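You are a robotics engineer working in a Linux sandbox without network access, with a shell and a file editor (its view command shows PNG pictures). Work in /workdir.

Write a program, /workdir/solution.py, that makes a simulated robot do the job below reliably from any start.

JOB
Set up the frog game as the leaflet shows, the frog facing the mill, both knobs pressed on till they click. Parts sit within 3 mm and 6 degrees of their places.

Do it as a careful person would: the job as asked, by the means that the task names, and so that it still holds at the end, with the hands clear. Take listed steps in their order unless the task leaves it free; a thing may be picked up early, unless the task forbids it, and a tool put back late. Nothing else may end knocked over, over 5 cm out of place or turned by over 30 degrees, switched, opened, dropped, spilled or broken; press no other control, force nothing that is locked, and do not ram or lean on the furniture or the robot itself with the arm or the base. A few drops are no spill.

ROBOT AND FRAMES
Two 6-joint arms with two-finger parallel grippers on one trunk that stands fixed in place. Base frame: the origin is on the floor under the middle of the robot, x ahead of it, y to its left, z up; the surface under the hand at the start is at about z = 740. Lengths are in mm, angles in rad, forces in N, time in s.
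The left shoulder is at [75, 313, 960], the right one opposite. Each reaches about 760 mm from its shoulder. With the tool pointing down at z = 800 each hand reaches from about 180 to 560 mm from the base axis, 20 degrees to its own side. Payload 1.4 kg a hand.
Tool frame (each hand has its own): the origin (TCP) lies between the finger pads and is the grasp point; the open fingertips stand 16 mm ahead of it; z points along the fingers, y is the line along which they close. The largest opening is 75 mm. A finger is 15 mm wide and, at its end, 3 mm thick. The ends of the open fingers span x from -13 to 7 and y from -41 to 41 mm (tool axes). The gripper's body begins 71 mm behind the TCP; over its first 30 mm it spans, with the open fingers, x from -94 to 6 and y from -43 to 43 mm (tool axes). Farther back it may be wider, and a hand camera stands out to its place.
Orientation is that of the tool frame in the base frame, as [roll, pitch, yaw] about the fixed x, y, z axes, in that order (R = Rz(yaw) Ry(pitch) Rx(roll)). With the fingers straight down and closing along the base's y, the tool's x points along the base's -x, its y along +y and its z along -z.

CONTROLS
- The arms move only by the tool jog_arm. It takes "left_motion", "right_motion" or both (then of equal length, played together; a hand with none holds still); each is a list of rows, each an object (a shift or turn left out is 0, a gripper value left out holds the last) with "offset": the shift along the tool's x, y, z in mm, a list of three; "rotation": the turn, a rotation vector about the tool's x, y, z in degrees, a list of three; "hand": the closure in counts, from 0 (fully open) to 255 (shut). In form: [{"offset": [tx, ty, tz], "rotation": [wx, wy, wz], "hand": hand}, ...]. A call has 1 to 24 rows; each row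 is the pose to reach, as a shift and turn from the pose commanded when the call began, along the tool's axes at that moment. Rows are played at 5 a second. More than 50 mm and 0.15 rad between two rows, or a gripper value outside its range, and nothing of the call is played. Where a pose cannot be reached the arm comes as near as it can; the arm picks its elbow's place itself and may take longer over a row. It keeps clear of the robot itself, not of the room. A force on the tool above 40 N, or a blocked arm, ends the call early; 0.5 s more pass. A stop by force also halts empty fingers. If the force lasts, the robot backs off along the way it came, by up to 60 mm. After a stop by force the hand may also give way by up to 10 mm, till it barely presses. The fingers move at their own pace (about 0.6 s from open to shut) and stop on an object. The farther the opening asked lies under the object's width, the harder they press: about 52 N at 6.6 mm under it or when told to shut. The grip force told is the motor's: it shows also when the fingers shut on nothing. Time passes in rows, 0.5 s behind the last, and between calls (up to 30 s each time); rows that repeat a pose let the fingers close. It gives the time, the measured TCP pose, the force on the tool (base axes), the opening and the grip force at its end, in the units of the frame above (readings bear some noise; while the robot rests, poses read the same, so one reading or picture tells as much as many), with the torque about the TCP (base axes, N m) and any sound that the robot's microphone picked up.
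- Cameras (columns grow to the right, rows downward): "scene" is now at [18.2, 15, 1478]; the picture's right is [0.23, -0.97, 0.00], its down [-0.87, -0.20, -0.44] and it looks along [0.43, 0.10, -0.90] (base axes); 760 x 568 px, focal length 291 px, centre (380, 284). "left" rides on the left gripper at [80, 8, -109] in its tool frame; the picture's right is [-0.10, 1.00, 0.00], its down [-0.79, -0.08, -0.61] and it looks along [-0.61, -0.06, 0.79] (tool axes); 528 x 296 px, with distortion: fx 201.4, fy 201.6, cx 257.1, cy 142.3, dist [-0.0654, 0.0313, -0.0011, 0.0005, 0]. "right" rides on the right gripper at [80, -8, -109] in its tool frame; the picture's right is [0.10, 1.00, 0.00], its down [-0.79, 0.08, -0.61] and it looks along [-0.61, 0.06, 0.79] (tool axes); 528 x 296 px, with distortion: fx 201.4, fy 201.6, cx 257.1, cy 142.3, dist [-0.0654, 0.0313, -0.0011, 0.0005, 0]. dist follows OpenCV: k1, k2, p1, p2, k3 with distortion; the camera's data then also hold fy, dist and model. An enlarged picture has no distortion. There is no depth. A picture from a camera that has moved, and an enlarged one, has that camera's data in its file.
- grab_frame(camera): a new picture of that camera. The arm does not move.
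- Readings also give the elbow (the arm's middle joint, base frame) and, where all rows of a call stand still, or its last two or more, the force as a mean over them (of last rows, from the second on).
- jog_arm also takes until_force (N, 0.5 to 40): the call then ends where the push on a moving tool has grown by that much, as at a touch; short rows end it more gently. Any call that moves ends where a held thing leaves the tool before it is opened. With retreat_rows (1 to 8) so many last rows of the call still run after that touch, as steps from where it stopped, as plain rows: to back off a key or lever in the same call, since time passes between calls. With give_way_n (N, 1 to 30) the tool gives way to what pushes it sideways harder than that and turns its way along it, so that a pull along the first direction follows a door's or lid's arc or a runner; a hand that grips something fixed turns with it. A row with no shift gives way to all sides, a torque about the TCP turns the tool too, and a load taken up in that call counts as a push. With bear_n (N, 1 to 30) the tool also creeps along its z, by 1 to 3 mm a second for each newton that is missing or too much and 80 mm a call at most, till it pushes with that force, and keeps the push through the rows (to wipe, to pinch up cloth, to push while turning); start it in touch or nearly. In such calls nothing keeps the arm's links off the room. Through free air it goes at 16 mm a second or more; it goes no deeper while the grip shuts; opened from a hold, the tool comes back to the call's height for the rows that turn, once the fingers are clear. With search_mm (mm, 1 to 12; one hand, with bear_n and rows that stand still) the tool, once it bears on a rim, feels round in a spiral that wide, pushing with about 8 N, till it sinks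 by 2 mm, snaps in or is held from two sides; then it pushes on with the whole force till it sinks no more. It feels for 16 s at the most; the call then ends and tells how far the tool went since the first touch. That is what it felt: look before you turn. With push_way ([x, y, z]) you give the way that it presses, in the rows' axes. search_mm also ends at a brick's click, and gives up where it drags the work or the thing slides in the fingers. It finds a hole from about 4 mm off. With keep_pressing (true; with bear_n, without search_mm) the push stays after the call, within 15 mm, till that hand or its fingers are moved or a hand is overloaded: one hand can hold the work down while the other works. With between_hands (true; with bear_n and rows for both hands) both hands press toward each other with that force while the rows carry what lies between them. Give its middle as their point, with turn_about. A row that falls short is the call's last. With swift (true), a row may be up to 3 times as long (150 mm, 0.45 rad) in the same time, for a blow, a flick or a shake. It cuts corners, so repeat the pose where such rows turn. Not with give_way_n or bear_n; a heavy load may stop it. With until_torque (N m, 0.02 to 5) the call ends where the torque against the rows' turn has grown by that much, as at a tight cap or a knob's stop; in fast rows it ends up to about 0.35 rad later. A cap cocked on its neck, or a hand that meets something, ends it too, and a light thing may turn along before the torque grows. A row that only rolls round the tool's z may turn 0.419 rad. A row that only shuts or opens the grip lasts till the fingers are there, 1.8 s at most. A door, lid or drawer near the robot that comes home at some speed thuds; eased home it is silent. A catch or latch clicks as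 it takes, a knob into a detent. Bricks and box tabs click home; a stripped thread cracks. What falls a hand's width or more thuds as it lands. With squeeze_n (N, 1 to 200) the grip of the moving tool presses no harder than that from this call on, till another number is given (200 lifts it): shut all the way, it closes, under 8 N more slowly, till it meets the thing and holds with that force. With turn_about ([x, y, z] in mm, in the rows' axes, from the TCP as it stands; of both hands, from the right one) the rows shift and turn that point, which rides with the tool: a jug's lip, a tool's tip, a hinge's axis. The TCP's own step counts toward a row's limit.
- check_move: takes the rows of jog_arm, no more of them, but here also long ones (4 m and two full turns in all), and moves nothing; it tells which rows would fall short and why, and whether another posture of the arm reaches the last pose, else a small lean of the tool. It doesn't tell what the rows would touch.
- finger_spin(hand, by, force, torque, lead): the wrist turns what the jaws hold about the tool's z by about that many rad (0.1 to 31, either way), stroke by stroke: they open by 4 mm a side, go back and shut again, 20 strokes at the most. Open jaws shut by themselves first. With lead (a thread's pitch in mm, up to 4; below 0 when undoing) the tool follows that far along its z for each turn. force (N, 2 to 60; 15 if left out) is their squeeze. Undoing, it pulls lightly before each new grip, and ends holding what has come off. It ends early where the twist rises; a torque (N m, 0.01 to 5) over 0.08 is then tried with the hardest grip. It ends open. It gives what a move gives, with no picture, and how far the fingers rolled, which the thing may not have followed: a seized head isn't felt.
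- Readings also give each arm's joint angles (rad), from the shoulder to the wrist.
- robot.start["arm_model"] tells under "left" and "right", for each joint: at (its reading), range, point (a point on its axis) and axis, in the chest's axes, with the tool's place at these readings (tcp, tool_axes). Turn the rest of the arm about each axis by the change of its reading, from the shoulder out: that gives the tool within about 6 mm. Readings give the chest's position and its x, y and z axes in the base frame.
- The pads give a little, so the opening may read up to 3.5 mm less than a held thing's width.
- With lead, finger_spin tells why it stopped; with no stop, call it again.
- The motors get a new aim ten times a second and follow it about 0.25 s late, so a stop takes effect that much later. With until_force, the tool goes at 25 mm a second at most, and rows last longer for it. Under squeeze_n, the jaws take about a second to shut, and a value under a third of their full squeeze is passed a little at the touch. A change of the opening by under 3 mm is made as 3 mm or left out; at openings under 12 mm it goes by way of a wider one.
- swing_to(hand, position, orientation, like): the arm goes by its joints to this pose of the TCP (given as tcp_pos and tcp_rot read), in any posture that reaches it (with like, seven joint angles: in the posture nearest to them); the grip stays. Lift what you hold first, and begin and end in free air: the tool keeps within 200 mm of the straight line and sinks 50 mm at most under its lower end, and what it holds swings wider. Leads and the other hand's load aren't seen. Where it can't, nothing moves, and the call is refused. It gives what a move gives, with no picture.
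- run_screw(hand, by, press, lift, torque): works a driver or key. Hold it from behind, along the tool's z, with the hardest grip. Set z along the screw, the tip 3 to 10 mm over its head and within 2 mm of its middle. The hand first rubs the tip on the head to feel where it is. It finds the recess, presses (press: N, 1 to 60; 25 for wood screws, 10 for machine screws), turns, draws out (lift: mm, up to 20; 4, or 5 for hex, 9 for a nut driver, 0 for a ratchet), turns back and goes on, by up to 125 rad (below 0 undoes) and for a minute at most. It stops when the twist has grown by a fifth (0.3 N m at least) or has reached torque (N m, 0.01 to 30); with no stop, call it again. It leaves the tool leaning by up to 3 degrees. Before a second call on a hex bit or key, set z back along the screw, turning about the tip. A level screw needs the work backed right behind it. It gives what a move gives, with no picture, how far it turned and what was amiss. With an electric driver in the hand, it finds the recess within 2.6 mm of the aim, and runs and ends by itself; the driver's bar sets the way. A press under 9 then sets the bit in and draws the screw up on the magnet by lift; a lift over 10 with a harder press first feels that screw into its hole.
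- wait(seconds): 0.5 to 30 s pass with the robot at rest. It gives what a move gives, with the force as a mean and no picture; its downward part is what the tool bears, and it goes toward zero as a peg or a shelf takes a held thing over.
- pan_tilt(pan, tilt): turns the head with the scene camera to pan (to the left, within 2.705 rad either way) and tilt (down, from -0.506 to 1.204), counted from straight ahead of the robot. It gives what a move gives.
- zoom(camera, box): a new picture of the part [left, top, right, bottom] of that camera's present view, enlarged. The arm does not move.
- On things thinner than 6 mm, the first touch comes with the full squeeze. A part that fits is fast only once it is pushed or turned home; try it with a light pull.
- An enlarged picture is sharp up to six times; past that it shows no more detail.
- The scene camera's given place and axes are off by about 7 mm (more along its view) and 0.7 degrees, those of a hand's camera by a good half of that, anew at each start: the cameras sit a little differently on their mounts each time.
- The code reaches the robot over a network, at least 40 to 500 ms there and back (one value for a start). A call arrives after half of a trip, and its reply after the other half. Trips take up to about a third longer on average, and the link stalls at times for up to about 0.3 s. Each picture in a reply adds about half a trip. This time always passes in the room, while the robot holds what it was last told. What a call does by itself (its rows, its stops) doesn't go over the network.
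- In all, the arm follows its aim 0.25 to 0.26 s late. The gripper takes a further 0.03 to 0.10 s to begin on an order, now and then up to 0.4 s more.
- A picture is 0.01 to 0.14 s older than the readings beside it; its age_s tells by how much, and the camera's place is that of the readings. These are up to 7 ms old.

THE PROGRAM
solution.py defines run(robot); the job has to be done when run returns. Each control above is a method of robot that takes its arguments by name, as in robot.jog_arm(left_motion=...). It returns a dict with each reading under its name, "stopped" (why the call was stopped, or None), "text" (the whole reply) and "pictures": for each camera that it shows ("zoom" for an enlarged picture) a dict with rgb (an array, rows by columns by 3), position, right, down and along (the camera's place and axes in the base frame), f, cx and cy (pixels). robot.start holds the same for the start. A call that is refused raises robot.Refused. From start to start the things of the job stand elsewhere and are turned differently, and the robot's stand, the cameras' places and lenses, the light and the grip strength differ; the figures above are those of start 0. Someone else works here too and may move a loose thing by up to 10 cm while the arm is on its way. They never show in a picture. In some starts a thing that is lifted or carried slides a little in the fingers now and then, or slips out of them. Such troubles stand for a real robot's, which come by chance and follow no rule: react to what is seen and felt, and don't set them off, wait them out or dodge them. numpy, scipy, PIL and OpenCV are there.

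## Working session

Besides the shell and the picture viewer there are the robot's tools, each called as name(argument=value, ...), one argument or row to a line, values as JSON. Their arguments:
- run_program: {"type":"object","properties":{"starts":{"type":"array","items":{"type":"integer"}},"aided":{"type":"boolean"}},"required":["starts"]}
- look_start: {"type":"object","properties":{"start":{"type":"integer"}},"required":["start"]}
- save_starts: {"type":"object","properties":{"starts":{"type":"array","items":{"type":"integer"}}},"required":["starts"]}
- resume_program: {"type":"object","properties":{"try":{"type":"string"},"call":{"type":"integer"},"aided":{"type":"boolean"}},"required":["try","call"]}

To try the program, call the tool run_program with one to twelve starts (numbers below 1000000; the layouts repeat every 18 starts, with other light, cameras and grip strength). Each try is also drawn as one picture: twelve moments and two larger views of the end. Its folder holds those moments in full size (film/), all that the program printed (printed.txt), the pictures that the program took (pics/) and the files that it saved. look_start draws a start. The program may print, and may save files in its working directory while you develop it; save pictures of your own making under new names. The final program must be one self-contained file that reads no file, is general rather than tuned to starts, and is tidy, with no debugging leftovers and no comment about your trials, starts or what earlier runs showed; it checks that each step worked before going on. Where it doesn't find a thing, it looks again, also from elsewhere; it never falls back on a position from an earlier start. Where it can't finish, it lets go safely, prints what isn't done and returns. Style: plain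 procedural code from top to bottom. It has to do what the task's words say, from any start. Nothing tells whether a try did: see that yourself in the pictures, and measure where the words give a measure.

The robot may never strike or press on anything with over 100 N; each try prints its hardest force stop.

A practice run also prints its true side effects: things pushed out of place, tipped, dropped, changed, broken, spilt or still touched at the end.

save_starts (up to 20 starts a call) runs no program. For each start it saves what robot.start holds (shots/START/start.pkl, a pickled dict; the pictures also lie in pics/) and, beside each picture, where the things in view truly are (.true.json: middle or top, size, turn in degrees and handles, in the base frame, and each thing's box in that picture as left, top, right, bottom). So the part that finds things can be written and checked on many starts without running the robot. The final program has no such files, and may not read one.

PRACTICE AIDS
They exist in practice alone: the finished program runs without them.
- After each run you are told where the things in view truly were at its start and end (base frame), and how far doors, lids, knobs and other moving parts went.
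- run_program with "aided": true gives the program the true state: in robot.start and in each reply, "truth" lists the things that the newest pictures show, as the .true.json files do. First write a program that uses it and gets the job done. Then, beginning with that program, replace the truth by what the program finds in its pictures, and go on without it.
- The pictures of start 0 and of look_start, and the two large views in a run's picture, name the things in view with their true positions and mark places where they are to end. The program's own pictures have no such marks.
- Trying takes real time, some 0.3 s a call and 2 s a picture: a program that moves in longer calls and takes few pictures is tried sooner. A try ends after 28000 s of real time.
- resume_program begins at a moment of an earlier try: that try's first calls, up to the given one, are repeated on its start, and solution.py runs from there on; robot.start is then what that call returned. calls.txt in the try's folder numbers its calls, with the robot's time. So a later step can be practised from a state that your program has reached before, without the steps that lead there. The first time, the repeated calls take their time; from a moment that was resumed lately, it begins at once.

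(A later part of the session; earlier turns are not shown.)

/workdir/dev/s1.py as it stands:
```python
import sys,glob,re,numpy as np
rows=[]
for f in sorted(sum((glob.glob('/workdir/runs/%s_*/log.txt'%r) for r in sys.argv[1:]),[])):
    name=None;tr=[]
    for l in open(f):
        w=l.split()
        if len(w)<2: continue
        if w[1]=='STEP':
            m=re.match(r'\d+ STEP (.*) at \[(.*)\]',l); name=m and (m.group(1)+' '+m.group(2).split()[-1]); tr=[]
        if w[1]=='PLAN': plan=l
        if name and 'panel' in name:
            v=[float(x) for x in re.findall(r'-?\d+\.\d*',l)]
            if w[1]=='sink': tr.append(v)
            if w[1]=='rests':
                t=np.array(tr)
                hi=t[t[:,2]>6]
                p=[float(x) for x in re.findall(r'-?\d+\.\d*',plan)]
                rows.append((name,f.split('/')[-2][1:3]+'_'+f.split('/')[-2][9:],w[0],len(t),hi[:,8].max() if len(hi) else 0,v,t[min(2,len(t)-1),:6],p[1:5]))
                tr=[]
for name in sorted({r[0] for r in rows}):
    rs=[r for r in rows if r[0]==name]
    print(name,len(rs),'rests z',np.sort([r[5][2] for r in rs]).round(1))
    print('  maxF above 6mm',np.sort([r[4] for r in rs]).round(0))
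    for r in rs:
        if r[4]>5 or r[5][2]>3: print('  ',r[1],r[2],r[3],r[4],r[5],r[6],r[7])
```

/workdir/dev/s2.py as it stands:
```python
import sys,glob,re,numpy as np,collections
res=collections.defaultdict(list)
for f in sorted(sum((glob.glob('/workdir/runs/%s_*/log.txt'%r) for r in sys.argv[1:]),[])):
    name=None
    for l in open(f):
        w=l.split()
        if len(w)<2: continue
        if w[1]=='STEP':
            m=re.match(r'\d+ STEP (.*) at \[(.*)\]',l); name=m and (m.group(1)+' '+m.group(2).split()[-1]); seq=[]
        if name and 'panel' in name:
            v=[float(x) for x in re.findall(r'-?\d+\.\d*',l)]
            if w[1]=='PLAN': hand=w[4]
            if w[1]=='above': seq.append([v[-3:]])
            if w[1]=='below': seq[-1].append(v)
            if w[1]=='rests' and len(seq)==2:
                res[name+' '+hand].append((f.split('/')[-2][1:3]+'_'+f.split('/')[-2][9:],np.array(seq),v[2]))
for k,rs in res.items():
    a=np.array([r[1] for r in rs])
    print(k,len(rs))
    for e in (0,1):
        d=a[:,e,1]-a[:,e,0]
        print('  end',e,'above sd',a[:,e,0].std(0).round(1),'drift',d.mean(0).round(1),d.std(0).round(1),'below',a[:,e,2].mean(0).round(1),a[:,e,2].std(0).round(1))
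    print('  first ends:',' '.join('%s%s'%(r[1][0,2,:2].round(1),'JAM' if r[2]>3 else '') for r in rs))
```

run_program(
  starts=[72,73,74,75,76,77,78,79,80,81,82,83],
)

```text
start 72: the program ran to its end; ended at 1071 s after 835 calls; force stops 0; side effects: none; picture: runs/033_start72/film.png
truly, at the start (base frame, mm): tall post middle [511.0, 350.0, 794.0], turned -93.0 degrees; short post middle [396.0, 269.0, 769.0], turned -63.0 degrees; tall post middle [574.0, 432.0, 794.0], turned -84.0 degrees; short post middle [378.0, 405.0, 769.0], turned -110.0 degrees; back panel middle [540.0, 310.0, 792.0], turned 0.0 degrees; side panel middle [540.0, 260.0, 784.0], turned 0.0 degrees; side panel middle [540.0, 210.0, 784.0], turned 0.0 degrees; cast frog middle [655.0, -268.0, 773.0], turned -99.0 degrees; mill frame middle [560.0, -236.0, 763.0], turned -128.0 degrees; paddle wheel middle [446.0, -243.0, 753.0], turned -56.0 degrees; bridge middle [603.0, -369.0, 767.0], turned -104.0 degrees; bridge middle [496.0, -341.0, 767.0], turned -119.0 degrees; post knob middle [375.0, -271.0, 754.0], turned -117.0 degrees; post knob middle [387.0, -341.0, 754.0], turned -69.0 degrees
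truly, at the end (base frame, mm): tall post middle [652.0, -158.0, 812.0], turned 179.0 degrees; short post middle [448.0, -157.0, 787.0], turned -179.0 degrees; tall post middle [652.0, 126.0, 812.0], turned -90.0 degrees; short post middle [448.0, 127.0, 787.0], turned -180.0 degrees; back panel middle [652.0, -15.0, 821.0], turned -90.0 degrees; side panel middle [550.0, 127.0, 813.0], turned 0.0 degrees; side panel middle [550.0, -157.0, 813.0], turned 0.0 degrees; cast frog middle [589.0, -16.0, 798.0], turned -90.0 degrees; mill frame middle [492.0, -15.0, 788.0], turned -90.0 degrees; paddle wheel middle [492.0, -16.0, 799.0], turned 90.0 degrees; bridge middle [510.0, -101.0, 792.0], turned -90.0 degrees; bridge middle [511.0, 71.0, 792.0], turned -90.0 degrees; post knob middle [652.0, 126.0, 871.0], turned -52.0 degrees; post knob middle [652.0, -158.0, 871.0], turned -57.0 degrees
The frog game is set up.

start 73: the program ran to its end; ended at 936 s after 792 calls; force stops 0; side effects: none; picture: runs/033_start73/film.png
truly, at the start (base frame, mm): tall post middle [740.0, 301.0, 794.0], turned -92.0 degrees; short post middle [493.0, 390.0, 769.0], turned -63.0 degrees; tall post middle [612.0, 429.0, 794.0], turned -84.0 degrees; short post middle [496.0, 443.0, 769.0], turned -58.0 degrees; back panel middle [540.0, 310.0, 792.0], turned 0.0 degrees; side panel middle [540.0, 260.0, 784.0], turned 0.0 degrees; side panel middle [540.0, 210.0, 784.0], turned 0.0 degrees; cast frog middle [649.0, -259.0, 773.0], turned -64.0 degrees; mill frame middle [512.0, -231.0, 763.0], turned -101.0 degrees; paddle wheel middle [401.0, -246.0, 753.0], turned -55.0 degrees; bridge middle [599.0, -355.0, 767.0], turned -110.0 degrees; bridge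 middle [506.0, -380.0, 767.0], turned -76.0 degrees; post knob middle [409.0, -313.0, 754.0], turned -106.0 degrees; post knob middle [535.0, -460.0, 754.0], turned -73.0 degrees
truly, at the end (base frame, mm): tall post middle [651.0, -156.0, 812.0], turned -180.0 degrees; short post middle [448.0, -157.0, 787.0], turned -90.0 degrees; tall post middle [650.0, 128.0, 812.0], turned -90.0 degrees; short post middle [446.0, 127.0, 787.0], turned 180.0 degrees; back panel middle [650.0, -14.0, 821.0], turned -90.0 degrees; side panel middle [548.0, 128.0, 813.0], turned 1.0 degrees; side panel middle [550.0, -157.0, 813.0], turned 0.0 degrees; cast frog middle [588.0, -15.0, 798.0], turned -90.0 degrees; mill frame middle [491.0, -15.0, 788.0], turned -90.0 degrees; paddle wheel middle [492.0, -14.0, 799.0], turned 90.0 degrees; bridge middle [509.0, -101.0, 792.0], turned -90.0 degrees; bridge middle [509.0, 71.0, 792.0], turned 91.0 degrees; post knob middle [650.0, 128.0, 871.0], turned -34.0 degrees; post knob middle [651.0, -156.0, 871.0], turned -44.0 degrees
The frog game is set up.

start 74: the program ran to its end; ended at 1360 s after 825 calls; force stops 0; side effects: none; picture: runs/033_start74/film.png
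truly, at the start (base frame, mm): short post middle [436.0, 345.0, 769.0], turned -125.0 degrees; tall post middle [625.0, 345.0, 794.0], turned -61.0 degrees; short post middle [350.0, 361.0, 769.0], turned -65.0 degrees; back panel middle [540.0, 310.0, 792.0], turned 0.0 degrees; side panel middle [540.0, 260.0, 784.0], turned 0.0 degrees; side panel middle [540.0, 210.0, 784.0], turned 0.0 degrees; cast frog middle [635.0, -230.0, 773.0], turned -109.0 degrees; mill frame middle [541.0, -276.0, 763.0], turned -83.0 degrees; paddle wheel middle [333.0, -255.0, 753.0], turned -66.0 degrees; bridge middle [620.0, -313.0, 767.0], turned -88.0 degrees; bridge middle [533.0, -422.0, 767.0], turned -120.0 degrees; post knob middle [459.0, -219.0, 754.0], turned -103.0 degrees; post knob middle [426.0, -451.0, 754.0], turned -72.0 degrees; game board middle [550.0, -15.0, 757.0], turned -90.0 degrees
truly, at the end (base frame, mm): tall post middle [654.0, 127.0, 812.0], turned -89.0 degrees; short post middle [450.0, 127.0, 787.0], turned -180.0 degrees; tall post middle [655.0, -157.0, 812.0], turned -90.0 degrees; short post middle [451.0, -157.0, 787.0], turned -180.0 degrees; back panel middle [654.0, -15.0, 821.0], turned -90.0 degrees; side panel middle [552.0, 127.0, 813.0], turned 0.0 degrees; side panel middle [553.0, -157.0, 813.0], turned 0.0 degrees; cast frog middle [592.0, -15.0, 798.0], turned -90.0 degrees; mill frame middle [494.0, -15.0, 788.0], turned -90.0 degrees; paddle wheel middle [494.0, -14.0, 799.0], turned 91.0 degrees; bridge middle [512.0, 71.0, 792.0], turned -89.0 degrees; bridge middle [513.0, -101.0, 792.0], turned -90.0 degrees; post knob middle [654.0, 127.0, 871.0], turned -77.0 degrees; post knob middle [655.0, -157.0, 871.0], turned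 -37.0 degrees
The frog game is set up.

start 75: the program ran to its end; ended at 1625 s after 968 calls; force stops 0; side effects: none; picture: runs/033_start75/film.png
truly, at the start (base frame, mm): tall post middle [766.0, 260.0, 794.0], turned -87.0 degrees; short post middle [494.0, 357.0, 769.0], turned -112.0 degrees; tall post middle [565.0, 352.0, 794.0], turned -70.0 degrees; short post middle [306.0, 268.0, 769.0], turned -114.0 degrees; back panel middle [540.0, 310.0, 792.0], turned 0.0 degrees; side panel middle [540.0, 260.0, 784.0], turned 0.0 degrees; side panel middle [540.0, 210.0, 784.0], turned 0.0 degrees; cast frog middle [636.0, -280.0, 773.0], turned -99.0 degrees; mill frame middle [503.0, -255.0, 763.0], turned -129.0 degrees; paddle wheel middle [326.0, -151.0, 753.0], turned -58.0 degrees; bridge middle [613.0, -382.0, 767.0], turned -116.0 degrees; bridge middle [516.0, -346.0, 767.0], turned -117.0 degrees; post knob middle [398.0, -359.0, 754.0], turned -114.0 degrees; post knob middle [310.0, -398.0, 754.0], turned -98.0 degrees
truly, at the end (base frame, mm): tall post middle [650.0, -157.0, 812.0], turned 180.0 degrees; short post middle [447.0, 129.0, 787.0], turned 90.0 degrees; tall post middle [651.0, 128.0, 812.0], turned 90.0 degrees; short post middle [446.0, -155.0, 787.0], turned 90.0 degrees; back panel middle [650.0, -13.0, 821.0], turned -90.0 degrees; side panel middle [549.0, 129.0, 813.0], turned 0.0 degrees; side panel middle [547.0, -156.0, 813.0], turned 0.0 degrees; cast frog middle [588.0, -14.0, 798.0], turned -90.0 degrees; mill frame middle [491.0, -14.0, 788.0], turned -90.0 degrees; paddle wheel middle [490.0, -14.0, 799.0], turned -90.0 degrees; bridge middle [508.0, -99.0, 792.0], turned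 -90.0 degrees; bridge middle [509.0, 72.0, 792.0], turned -90.0 degrees; post knob middle [650.0, -157.0, 871.0], turned -132.0 degrees; post knob middle [651.0, 128.0, 871.0], turned -2.0 degrees
The frog game is set up.

start 76: the program ran to its end; ended at 1230 s after 867 calls; force stops 0; side effects: none; picture: runs/033_start76/film.png
truly, at the start (base frame, mm): tall post middle [774.0, 344.0, 794.0], turned -83.0 degrees; short post middle [376.0, 341.0, 769.0], turned -102.0 degrees; tall post middle [566.0, 438.0, 794.0], turned -58.0 degrees; short post middle [516.0, 399.0, 769.0], turned -56.0 degrees; back panel middle [540.0, 310.0, 792.0], turned 0.0 degrees; side panel middle [540.0, 260.0, 784.0], turned 0.0 degrees; side panel middle [540.0, 210.0, 784.0], turned 0.0 degrees; cast frog middle [626.0, -287.0, 773.0], turned -48.0 degrees; mill frame middle [491.0, -252.0, 763.0], turned -70.0 degrees; paddle wheel middle [363.0, -272.0, 753.0], turned -94.0 degrees; bridge middle [702.0, -397.0, 767.0], turned -115.0 degrees; bridge middle [515.0, -339.0, 767.0], turned -61.0 degrees; post knob middle [522.0, -413.0, 754.0], turned -107.0 degrees; post knob middle [321.0, -390.0, 754.0], turned -63.0 degrees
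truly, at the end (base frame, mm): tall post middle [649.0, -159.0, 812.0], turned -180.0 degrees; short post middle [444.0, -157.0, 787.0], turned 180.0 degrees; tall post middle [650.0, 126.0, 812.0], turned -90.0 degrees; short post middle [446.0, 127.0, 787.0], turned 180.0 degrees; back panel middle [649.0, -16.0, 821.0], turned -90.0 degrees; side panel middle [548.0, 127.0, 813.0], turned 0.0 degrees; side panel middle [547.0, -158.0, 813.0], turned 0.0 degrees; cast frog middle [587.0, -16.0, 798.0], turned -91.0 degrees; mill frame middle [489.0, -16.0, 788.0], turned -90.0 degrees; paddle wheel middle [489.0, -15.0, 799.0], turned -91.0 degrees; bridge middle [507.0, -102.0, 792.0], turned -90.0 degrees; bridge middle [508.0, 70.0, 792.0], turned 90.0 degrees; post knob middle [649.0, -159.0, 871.0], turned -59.0 degrees; post knob middle [650.0, 126.0, 871.0], turned 50.0 degrees
The frog game is set up.

start 77: the program ran to its end; ended at 1264 s after 796 calls; force stops 0; side effects: none; picture: runs/033_start77/film.png
truly, at the start (base frame, mm): tall post middle [681.0, 415.0, 794.0], turned -108.0 degrees; short post middle [497.0, 376.0, 769.0], turned -115.0 degrees; tall post middle [678.0, 361.0, 794.0], turned -113.0 degrees; short post middle [330.0, 342.0, 769.0], turned -121.0 degrees; back panel middle [540.0, 310.0, 792.0], turned 0.0 degrees; side panel middle [540.0, 260.0, 784.0], turned 0.0 degrees; side panel middle [540.0, 210.0, 784.0], turned 0.0 degrees; cast frog middle [673.0, -249.0, 773.0], turned -85.0 degrees; mill frame middle [562.0, -241.0, 763.0], turned -83.0 degrees; paddle wheel middle [453.0, -271.0, 753.0], turned -57.0 degrees; bridge middle [597.0, -348.0, 767.0], turned -103.0 degrees;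 bridge middle [503.0, -427.0, 767.0], turned -116.0 degrees; post knob middle [460.0, -348.0, 754.0], turned -98.0 degrees; post knob middle [332.0, -378.0, 754.0], turned -57.0 degrees
truly, at the end (base frame, mm): tall post middle [650.0, 127.0, 812.0], turned -90.0 degrees; short post middle [446.0, 127.0, 787.0], turned 90.0 degrees; tall post middle [651.0, -157.0, 812.0], turned -180.0 degrees; short post middle [446.0, -157.0, 787.0], turned 180.0 degrees; back panel middle [650.0, -15.0, 821.0], turned -90.0 degrees; side panel middle [548.0, 127.0, 813.0], turned 0.0 degrees; side panel middle [548.0, -158.0, 813.0], turned 0.0 degrees; cast frog middle [588.0, -15.0, 798.0], turned -90.0 degrees; mill frame middle [490.0, -15.0, 788.0], turned -90.0 degrees; paddle wheel middle [490.0, -15.0, 799.0], turned 91.0 degrees; bridge middle [508.0, 71.0, 792.0], turned -90.0 degrees; bridge middle [508.0, -101.0, 792.0], turned -89.0 degrees; post knob middle [650.0, 127.0, 871.0], turned -12.0 degrees; post knob middle [651.0, -157.0, 871.0], turned -21.0 degrees
The frog game is set up.

start 78: the program ran to its end; ended at 1065 s after 802 calls; force stops 0; side effects: none; picture: runs/033_start78/film.png
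truly, at the start (base frame, mm): tall post middle [550.0, 440.0, 794.0], turned -119.0 degrees; short post middle [542.0, 391.0, 769.0], turned -110.0 degrees; tall post middle [483.0, 351.0, 794.0], turned -60.0 degrees; short post middle [482.0, 413.0, 769.0], turned -84.0 degrees; back panel middle [540.0, 310.0, 792.0], turned 0.0 degrees; side panel middle [540.0, 260.0, 784.0], turned 0.0 degrees; side panel middle [540.0, 210.0, 784.0], turned 0.0 degrees; cast frog middle [697.0, -275.0, 773.0], turned -82.0 degrees; mill frame middle [495.0, -282.0, 763.0], turned -118.0 degrees; paddle wheel middle [330.0, -224.0, 753.0], turned -105.0 degrees; bridge middle [689.0, -408.0, 767.0], turned -83.0 degrees; bridge middle [499.0, -398.0, 767.0], turned -79.0 degrees; post knob middle [573.0, -324.0, 754.0], turned -109.0 degrees; post knob middle [311.0, -369.0, 754.0], turned -50.0 degrees
truly, at the end (base frame, mm): tall post middle [652.0, 128.0, 812.0], turned -180.0 degrees; short post middle [448.0, 128.0, 787.0], turned -180.0 degrees; tall post middle [653.0, -156.0, 812.0], turned -90.0 degrees; short post middle [449.0, -156.0, 787.0], turned -179.0 degrees; back panel middle [652.0, -15.0, 821.0], turned -90.0 degrees; side panel middle [550.0, 128.0, 813.0], turned 0.0 degrees; side panel middle [550.0, -156.0, 813.0], turned 0.0 degrees; cast frog middle [590.0, -14.0, 798.0], turned -90.0 degrees; mill frame middle [492.0, -15.0, 788.0], turned -90.0 degrees; paddle wheel middle [492.0, -15.0, 799.0], turned -91.0 degrees; bridge middle [511.0, -101.0, 792.0], turned -90.0 degrees; bridge middle [510.0, 71.0, 792.0], turned 91.0 degrees; post knob middle [652.0, 128.0, 871.0], turned -54.0 degrees; post knob middle [653.0, -156.0, 871.0],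 turned 19.0 degrees
The frog game is set up.

start 79: the program ran to its end; ended at 1363 s after 923 calls; force stops 0; side effects: none; picture: runs/033_start79/film.png
truly, at the start (base frame, mm): tall post middle [575.0, 448.0, 794.0], turned -112.0 degrees; short post middle [362.0, 332.0, 769.0], turned -85.0 degrees; tall post middle [542.0, 367.0, 794.0], turned -107.0 degrees; short post middle [418.0, 430.0, 769.0], turned -94.0 degrees; back panel middle [540.0, 310.0, 792.0], turned 0.0 degrees; side panel middle [540.0, 260.0, 784.0], turned 0.0 degrees; side panel middle [540.0, 210.0, 784.0], turned 0.0 degrees; cast frog middle [613.0, -287.0, 773.0], turned -73.0 degrees; mill frame middle [478.0, -280.0, 763.0], turned -95.0 degrees; paddle wheel middle [361.0, -227.0, 753.0], turned -69.0 degrees; bridge middle [736.0, -356.0, 767.0], turned -111.0 degrees; bridge middle [580.0, -399.0, 767.0], turned -98.0 degrees; post knob middle [411.0, -304.0, 754.0], turned -63.0 degrees; post knob middle [488.0, -353.0, 754.0], turned -81.0 degrees
truly, at the end (base frame, mm): tall post middle [653.0, 126.0, 812.0], turned -90.0 degrees; short post middle [449.0, -158.0, 787.0], turned 180.0 degrees; tall post middle [653.0, -158.0, 812.0], turned 90.0 degrees; short post middle [449.0, 126.0, 787.0], turned -180.0 degrees; back panel middle [653.0, -16.0, 821.0], turned -90.0 degrees; side panel middle [551.0, 126.0, 813.0], turned 0.0 degrees; side panel middle [551.0, -157.0, 813.0], turned 0.0 degrees; cast frog middle [591.0, -16.0, 798.0], turned -90.0 degrees; mill frame middle [493.0, -16.0, 788.0], turned -90.0 degrees; paddle wheel middle [494.0, -16.0, 799.0], turned 90.0 degrees; bridge middle [512.0, -102.0, 792.0],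 turned -90.0 degrees; bridge middle [511.0, 70.0, 792.0], turned -90.0 degrees; post knob middle [653.0, 126.0, 871.0], turned 10.0 degrees; post knob middle [653.0, -158.0, 871.0], turned -73.0 degrees
The frog game is set up.

start 80: the program ran to its end; ended at 1030 s after 847 calls; force stops 0; side effects: none; picture: runs/033_start80/film.png
truly, at the start (base frame, mm): tall post middle [727.0, 298.0, 794.0], turned -62.0 degrees; short post middle [451.0, 344.0, 769.0], turned -74.0 degrees; tall post middle [662.0, 369.0, 794.0], turned -57.0 degrees; short post middle [325.0, 377.0, 769.0], turned -53.0 degrees; back panel middle [540.0, 310.0, 792.0], turned 0.0 degrees; side panel middle [540.0, 260.0, 784.0], turned 0.0 degrees; side panel middle [540.0, 210.0, 784.0], turned 0.0 degrees; cast frog middle [670.0, -276.0, 773.0], turned -103.0 degrees; mill frame middle [580.0, -290.0, 763.0], turned -113.0 degrees; paddle wheel middle [412.0, -228.0, 753.0], turned -88.0 degrees; bridge middle [673.0, -400.0, 767.0], turned -90.0 degrees; bridge middle [587.0, -377.0, 767.0], turned -58.0 degrees; post knob middle [512.0, -301.0, 754.0], turned -99.0 degrees; post knob middle [440.0, -460.0, 754.0], turned -91.0 degrees
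truly, at the end (base frame, mm): tall post middle [650.0, -159.0, 812.0], turned 180.0 degrees; short post middle [446.0, -157.0, 787.0], turned -90.0 degrees; tall post middle [652.0, 126.0, 812.0], turned -90.0 degrees; short post middle [448.0, 127.0, 787.0], turned 180.0 degrees; back panel middle [651.0, -17.0, 821.0], turned -90.0 degrees; side panel middle [549.0, 127.0, 813.0], turned 0.0 degrees; side panel middle [548.0, -158.0, 813.0], turned 0.0 degrees; cast frog middle [589.0, -16.0, 798.0], turned -90.0 degrees; mill frame middle [491.0, -16.0, 788.0], turned -90.0 degrees; paddle wheel middle [491.0, -18.0, 799.0], turned -90.0 degrees; bridge middle [509.0, -101.0, 792.0], turned -91.0 degrees; bridge middle [510.0, 70.0, 792.0], turned 90.0 degrees; post knob middle [652.0, 126.0, 871.0], turned -18.0 degrees; post knob middle [650.0, -159.0, 871.0], turned -52.0 degrees
The frog game is set up.

start 81: the program ran to its end; ended at 974 s after 810 calls; force stops 0; side effects: none; picture: runs/033_start81/film.png
truly, at the start (base frame, mm): tall post middle [608.0, 370.0, 794.0], turned -116.0 degrees; short post middle [461.0, 368.0, 769.0], turned -102.0 degrees; tall post middle [637.0, 435.0, 794.0], turned -95.0 degrees; short post middle [320.0, 318.0, 769.0], turned -101.0 degrees; back panel middle [540.0, 310.0, 792.0], turned 0.0 degrees; side panel middle [540.0, 260.0, 784.0], turned 0.0 degrees; side panel middle [540.0, 210.0, 784.0], turned 0.0 degrees; cast frog middle [660.0, -245.0, 773.0], turned -98.0 degrees; mill frame middle [550.0, -234.0, 763.0], turned -85.0 degrees; paddle wheel middle [346.0, -187.0, 753.0], turned -62.0 degrees; bridge middle [698.0, -344.0, 767.0], turned -134.0 degrees; bridge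 middle [543.0, -373.0, 767.0], turned -57.0 degrees; post knob middle [341.0, -335.0, 754.0], turned -100.0 degrees; post knob middle [468.0, -415.0, 754.0], turned -119.0 degrees
truly, at the end (base frame, mm): tall post middle [650.0, -157.0, 812.0], turned 180.0 degrees; short post middle [447.0, 127.0, 787.0], turned 90.0 degrees; tall post middle [651.0, 127.0, 812.0], turned -90.0 degrees; short post middle [446.0, -157.0, 787.0], turned 180.0 degrees; back panel middle [650.0, -16.0, 821.0], turned -90.0 degrees; side panel middle [548.0, 127.0, 813.0], turned 0.0 degrees; side panel middle [548.0, -156.0, 813.0], turned 0.0 degrees; cast frog middle [588.0, -16.0, 798.0], turned -90.0 degrees; mill frame middle [491.0, -15.0, 788.0], turned -90.0 degrees; paddle wheel middle [491.0, -16.0, 799.0], turned 90.0 degrees; bridge middle [508.0, -101.0, 792.0], turned -90.0 degrees; bridge middle [509.0, 71.0, 792.0], turned 90.0 degrees; post knob middle [651.0, 127.0, 871.0], turned -14.0 degrees; post knob middle [650.0, -157.0, 871.0], turned -85.0 degrees
The frog game is set up.

start 82: the program ran to its end; ended at 992 s after 822 calls; force stops 0; side effects: none; picture: runs/033_start82/film.png
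truly, at the start (base frame, mm): tall post middle [729.0, 373.0, 794.0], turned -58.0 degrees; short post middle [372.0, 348.0, 769.0], turned -120.0 degrees; tall post middle [629.0, 411.0, 794.0], turned -54.0 degrees; short post middle [473.0, 447.0, 769.0], turned -118.0 degrees; back panel middle [540.0, 310.0, 792.0], turned 0.0 degrees; side panel middle [540.0, 260.0, 784.0], turned 0.0 degrees; side panel middle [540.0, 210.0, 784.0], turned 0.0 degrees; cast frog middle [687.0, -242.0, 773.0], turned -82.0 degrees; mill frame middle [523.0, -235.0, 763.0], turned -118.0 degrees; paddle wheel middle [386.0, -239.0, 753.0], turned -97.0 degrees; bridge middle [620.0, -383.0, 767.0], turned -59.0 degrees; bridge middle [517.0, -360.0, 767.0], turned -117.0 degrees; post knob middle [425.0, -316.0, 754.0], turned -89.0 degrees; post knob middle [357.0, -408.0, 754.0], turned -123.0 degrees
truly, at the end (base frame, mm): tall post middle [654.0, -159.0, 812.0], turned -180.0 degrees; short post middle [450.0, -158.0, 787.0], turned 180.0 degrees; tall post middle [654.0, 125.0, 812.0], turned -90.0 degrees; short post middle [450.0, 126.0, 787.0], turned -180.0 degrees; back panel middle [653.0, -17.0, 821.0], turned -90.0 degrees; side panel middle [551.0, 126.0, 813.0], turned 0.0 degrees; side panel middle [551.0, -159.0, 813.0], turned 0.0 degrees; cast frog middle [591.0, -16.0, 798.0], turned -90.0 degrees; mill frame middle [494.0, -16.0, 788.0], turned -90.0 degrees; paddle wheel middle [494.0, -16.0, 799.0], turned -90.0 degrees; bridge middle [512.0, -102.0, 792.0], turned 90.0 degrees; bridge middle [512.0, 70.0, 792.0], turned -90.0 degrees; post knob middle [654.0, 125.0, 871.0], turned -39.0 degrees; post knob middle [654.0, -159.0, 871.0], turned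 -52.0 degrees
The frog game is set up.

start 83: the program ran to its end; ended at 1356 s after 862 calls; force stops 0; side effects: none; picture: runs/033_start83/film.png
truly, at the start (base frame, mm): tall post middle [700.0, 276.0, 794.0], turned -66.0 degrees; short post middle [432.0, 348.0, 769.0], turned -73.0 degrees; tall post middle [643.0, 344.0, 794.0], turned -89.0 degrees; short post middle [443.0, 452.0, 769.0], turned -107.0 degrees; back panel middle [540.0, 310.0, 792.0], turned 0.0 degrees; side panel middle [540.0, 260.0, 784.0], turned 0.0 degrees; side panel middle [540.0, 210.0, 784.0], turned 0.0 degrees; cast frog middle [633.0, -252.0, 773.0], turned -64.0 degrees; mill frame middle [509.0, -269.0, 763.0], turned -126.0 degrees; paddle wheel middle [390.0, -158.0, 753.0], turned -76.0 degrees; bridge middle [750.0, -291.0, 767.0], turned -128.0 degrees; bridge middle [575.0, -422.0, 767.0], turned -102.0 degrees; post knob middle [314.0, -262.0, 754.0], turned -96.0 degrees; post knob middle [516.0, -405.0, 754.0], turned -77.0 degrees; game board middle [550.0, -15.0, 757.0], turned -90.0 degrees
truly, at the end (base frame, mm): tall post middle [651.0, -160.0, 812.0], turned -180.0 degrees; short post middle [447.0, -158.0, 787.0], turned -90.0 degrees; tall post middle [652.0, 125.0, 812.0], turned -90.0 degrees; short post middle [448.0, 125.0, 787.0], turned 180.0 degrees; back panel middle [651.0, -18.0, 821.0], turned -90.0 degrees; side panel middle [550.0, 125.0, 813.0], turned 0.0 degrees; side panel middle [549.0, -159.0, 813.0], turned -1.0 degrees; cast frog middle [589.0, -17.0, 798.0], turned -90.0 degrees; mill frame middle [492.0, -17.0, 788.0], turned -90.0 degrees; paddle wheel middle [492.0, -17.0, 799.0],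 turned -91.0 degrees; bridge middle [510.0, -103.0, 792.0], turned -90.0 degrees; bridge middle [510.0, 69.0, 792.0], turned -90.0 degrees; post knob middle [652.0, 125.0, 871.0], turned -146.0 degrees; post knob middle [651.0, -160.0, 871.0], turned -32.0 degrees
The frog game is set up.
```

```bash
cd /workdir; cp -r src src_033; python dev/sum.py 033 | cut -c1-220 | head -70
```

```text
72: su20 le15 le15 pu36 fr42~ mi36~ wh60~ br45~ br38~ TP43~ TP74~ SP38~ SP37~ BP66~ SP61~ SP55~ kn50~ kn38~ pu30 END () 1069.80
73: su21 le15 le15 pu36 fr39~ mi43~ wh50~ br42~ br41~ TP43~ TP41~ SP43~ SP44~ BP63~ SP57~ SP55~ kn44~ kn38~ pu26 END () 936.10
74: su21 le15 le15 pu38 fr40~ mi38~ wh50~ br44~ br39~ TP48~ TP51~ SP46~ SP47~ BP67~ SP61~ SP58~ kn40~ kn40~ pu31 END () 1358.50
75: su22 le15 le15 pu56 fr45~ mi37~ wh49~ br41~ br38~ TP44~ TP39~ SP38~ SP39~ BP71~ SP65~ SP62~ kn17~[DROP@720] kn7 kn42~ kn19 kn23 kn21 kn27~ kn51~ pu28 END () 1623.60
76: su21 le15 le15 pu34 fr45~ mi38~ wh50~ br49~ br25~ br38~ TP42~ TP48~ SP59~ SP41~ BP71~ SP65~ SP63~ kn41~ kn40~ pu29 END () 1229.30
77: su21 le15 le15 pu31 fr40~ mi38~ wh47~ br59~ br40~ TP43~ TP38~ SP42~ SP40~ BP67~ SP57~ SP60~ kn40~ kn39~ pu28 END () 1262.40
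78: su24 le15 le15 pu37 fr40~ mi38~ wh49~ br41~ br25~ br38~ TP40~ TP40~ SP39~ SP38~ BP62~ SP54~ SP60~ kn45~ kn39~ pu25 END () 1064.70
79: su20 le15 le15 pu35 fr38~ mi45~ wh57~ br59~ br25~ br99~ TP23~ TP43~ TP41~ SP37~ SP41~ BP63~ SP58~ SP54~ kn43~ kn42~ pu30 END () 1362.00
80: su22 le15 le15 pu30 fr44~ mi44~ wh62~ br41~ br25~ br36~ TP42~ TP41~ SP42~ SP38~ BP75~ SP63~ SP56~ kn46~ kn41~ pu31 END () 1030.00
81: su21 le15 le15 pu53 fr39~ mi38~ wh42~ br48~ br40~ TP42~ TP38~ SP45~ SP37~ BP63~ SP61~ SP60~ kn44~ kn43~ pu30 END () 973.80
82: su20 le15 le15 pu33 fr42~ mi37~ wh46~ br47~ br45~ TP49~ TP39~ SP42~ SP39~ BP65~ SP57~ SP64~ kn55~ kn9~[moved@748] kn37~ pu27 END () 991.70
83: su22 le15 le15 pu60 fr46~ mi37~ wh10~[moved@212] wh52~ br45~ br61~ TP39~ TP39~ SP41~ SP38~ BP65~ SP56~ SP65~ kn48~ kn41~ pu28 END () 1354.10
```

View /workdir/runs/033_start82/film.png

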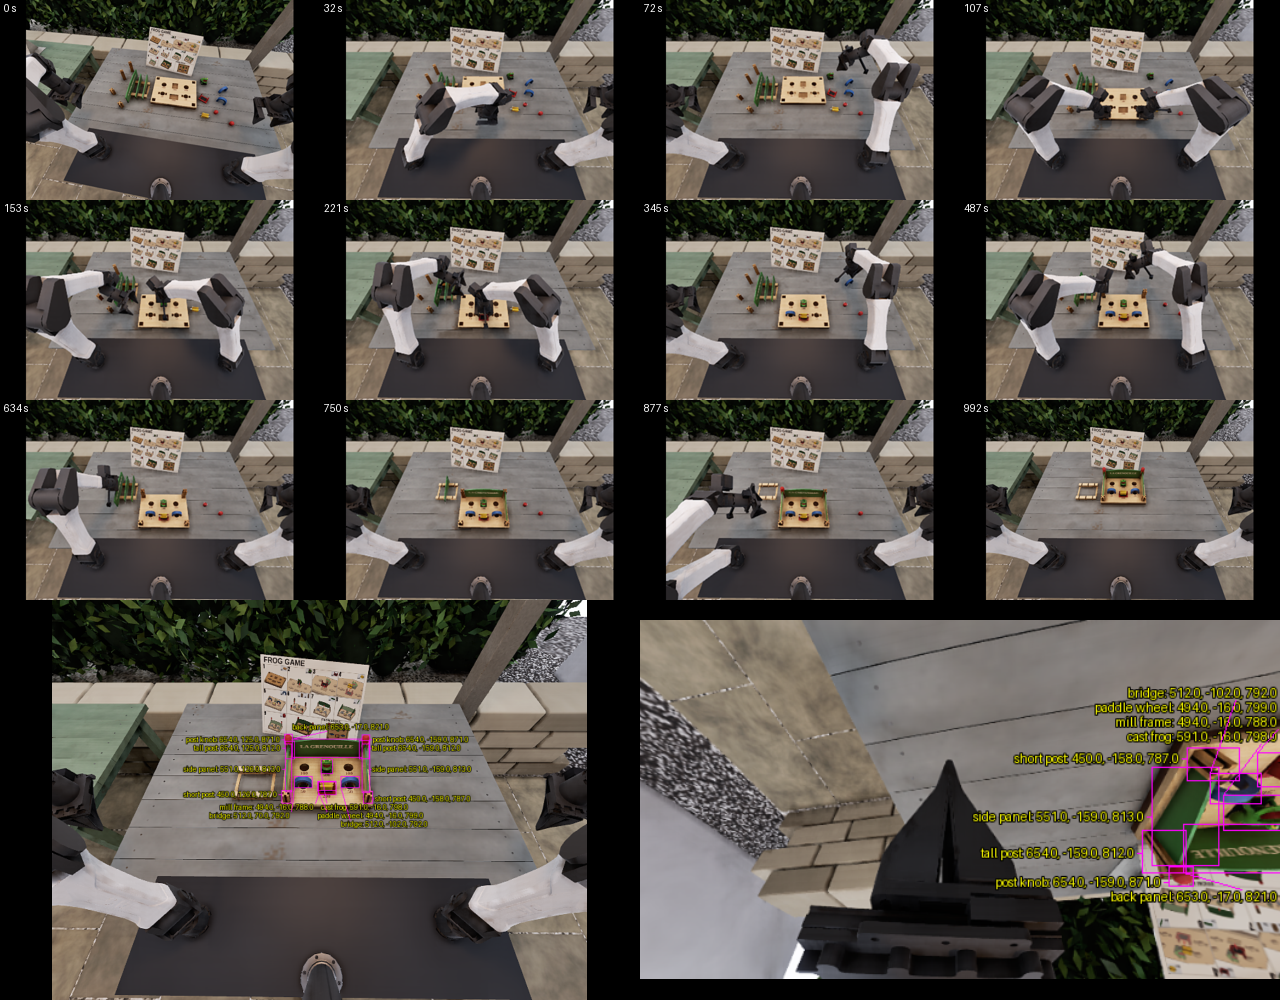

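```bash
cd /workdir; python dev/sum.py 019 | cut -c1-40,150-260 | head -14; ls runs/029_start48/film | head -20; python dev/s1.py 033 | tail -15 | cut -c1-200;  python dev/s2.py 033 | tail -8 | cut -c1-200
```

```text
15: su22 le15 le15 pu38 fr48 mi39 wh43 b
17: su21 le15 le15 pu33 fr39 mi36 wh44 b0
20: su24 le15 le15 se8 pu40 fr46 mi40 whel does not go all way down@747] BP61 SP57 SP55 kn46 kn43 pu30 END () 1342.60
21: su22 le15 le15 pu52 fr39 mi41 wh48 b2] BP57 SP53 SP56 kn40 kn43 pu27 END () 1427.10
22: su22 le15 le15 se7 pu36 fr5[moved@10 [lost short@442] TP5[moved@451] TP5[moved@459] TP5[moved@467] TP5[moved@475] pu30 [lost tall@511] END (tall po
23: su23 le15 le15 pu33 fr5[moved@96] fr
24: su25 le15 le15 pu55 fr40 mi44 wh47 b
26: su33 le15 le15 pu33 fr5[moved@106] f@807] se12[left arm fell short@823] se11[left arm fell short@836] se11[left arm fell short@849] se11[left arm f
28: su20 le15 le15 pu35 fr44 mi38 wh54 b
29: su21 le15 le15 pu59 fr38 mi37 wh44 b[board was lost from sight@801] kn48 pu36 END () 1269.70
30: su21 le15 le15 pu33 fr39 mi23~ mi38 @496] SP4[moved@504] pu31 END (short post short post back panel side panel side panel knob knob) 836.80
34: su20 le15 le15 pu35 fr44 mi39 wh45 bo its place@302] br7[there is no way to take bridge to its place@311] br7[there is no way to take bridge to its
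00_0s.png
01_32s.png
02_79s.png
03_117s.png
04_172s.png
05_241s.png
06_372s.png
07_517s.png
08_638s.png
09_748s.png
10_923s.png
11_1058s.png
back panel 0. 12 rests z [0.  0.4 0.4 0.4 0.5 0.8 0.9 0.9 1.  1.1 2.  2.6]
  maxF above 6mm [0. 1. 1. 1. 1. 1. 1. 1. 1. 2. 2. 5.]
   33_76 608 14 5.4 [0.6, 1.5, 1.0, 0.4, 0.1, -0.1] [ 1.8  4.  47.9  0.9 -0.2  0. ] [-0.0, 33.8, 74.3, 0.0]
side panel -142. 12 rests z [-0.1 -0.1  0.   0.   0.1  0.1  0.2  0.5  0.6  0.7  1.8  2.9]
  maxF above 6mm [1. 1. 1. 1. 1. 1. 1. 1. 1. 1. 2. 2.]
side panel 142. 12 rests z [-0.1 -0.1 -0.   0.2  0.2  0.2  0.3  0.4  0.5  0.6  0.8  1. ]
  maxF above 6mm [1. 1. 1. 1. 1. 1. 1. 1. 2. 2. 2. 3.]
side panel -142. left 12
  end 0 above sd [0.7 0.5 1.3] drift [-1.4  0.1  0.3] [0.9 0.9 1.2] below [-1.1  0.6  0.3] [1.  0.8 1.7]
  end 1 above sd [0.3 0.4 0.7] drift [-1.1  0.9 -0.2] [0.8 0.6 1.7] below [-1.2  0.5 -0.8] [0.7 0.4 1.8]
  first ends: [-0.8  0.6] [-0.2  0.8] [-0.5  1.5] [-2.5  0.9] [-2.8  2.1] [-0.8  1.3] [0.5 0.4] [-0.6 -1.2] [-1.4  0.2] [-2.1  0.5] [-0.4  0.1] [-1.7  0.1]
side panel 142. left 12
  end 0 above sd [0.3 0.4 0.6] drift [-1.3  0.5 -0.3] [0.9 0.5 1.1] below [-1.4  0.1  0.2] [0.9 0.6 0.6]
  end 1 above sd [0.5 0.4 0.4] drift [ 0.4  0.4 -0.3] [0.5 0.4 1. ] below [ 0.4 -0.6 -0.4] [0.8 1.1 0.9]
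  first ends: [-2.7  0.4] [-1.8 -0.3] [-1.2  1.5] [0.2 0.4] [-1.2 -0.2] [-0.8  0.3] [-1.7  0.3] [-1.4  0.5] [-0.8 -0.8] [-1.4 -1. ] [-0.6  0.3] [-3.4  0.2]
```

```bash
cd /workdir; for d in runs/0{15,16,17,20,21,22,23,24,25,26,27,29,31,32}_start*; do [ -f $d/printed.txt ] && grep -l "not back where" $d/printed.txt; done 2>/dev/null | head; ls runs | tail -50 | tr '\n' ' '
```

```text
runs/020_start11/printed.txt
runs/021_start0/printed.txt
runs/024_start12/printed.txt
028_start36 028_start37 028_start38 028_start39 028_start40 028_start41 028_start42 028_start43 028_start44 028_start45 028_start46 028_start47 029_start48 029_start49 029_start50 029_start51 029_start52 029_start53 029_start54 029_start55 029_start56 029_start57 029_start58 029_start59 030_start60 030_start61 030_start62 030_start63 030_start64 030_start65 030_start66 030_start67 030_start68 030_start69 030_start70 030_start71 031_start65 032_start65 033_start72 033_start73 033_start74 033_start75 033_start76 033_start77 033_start78 033_start79 033_start80 033_start81 033_start82 033_start83 
```

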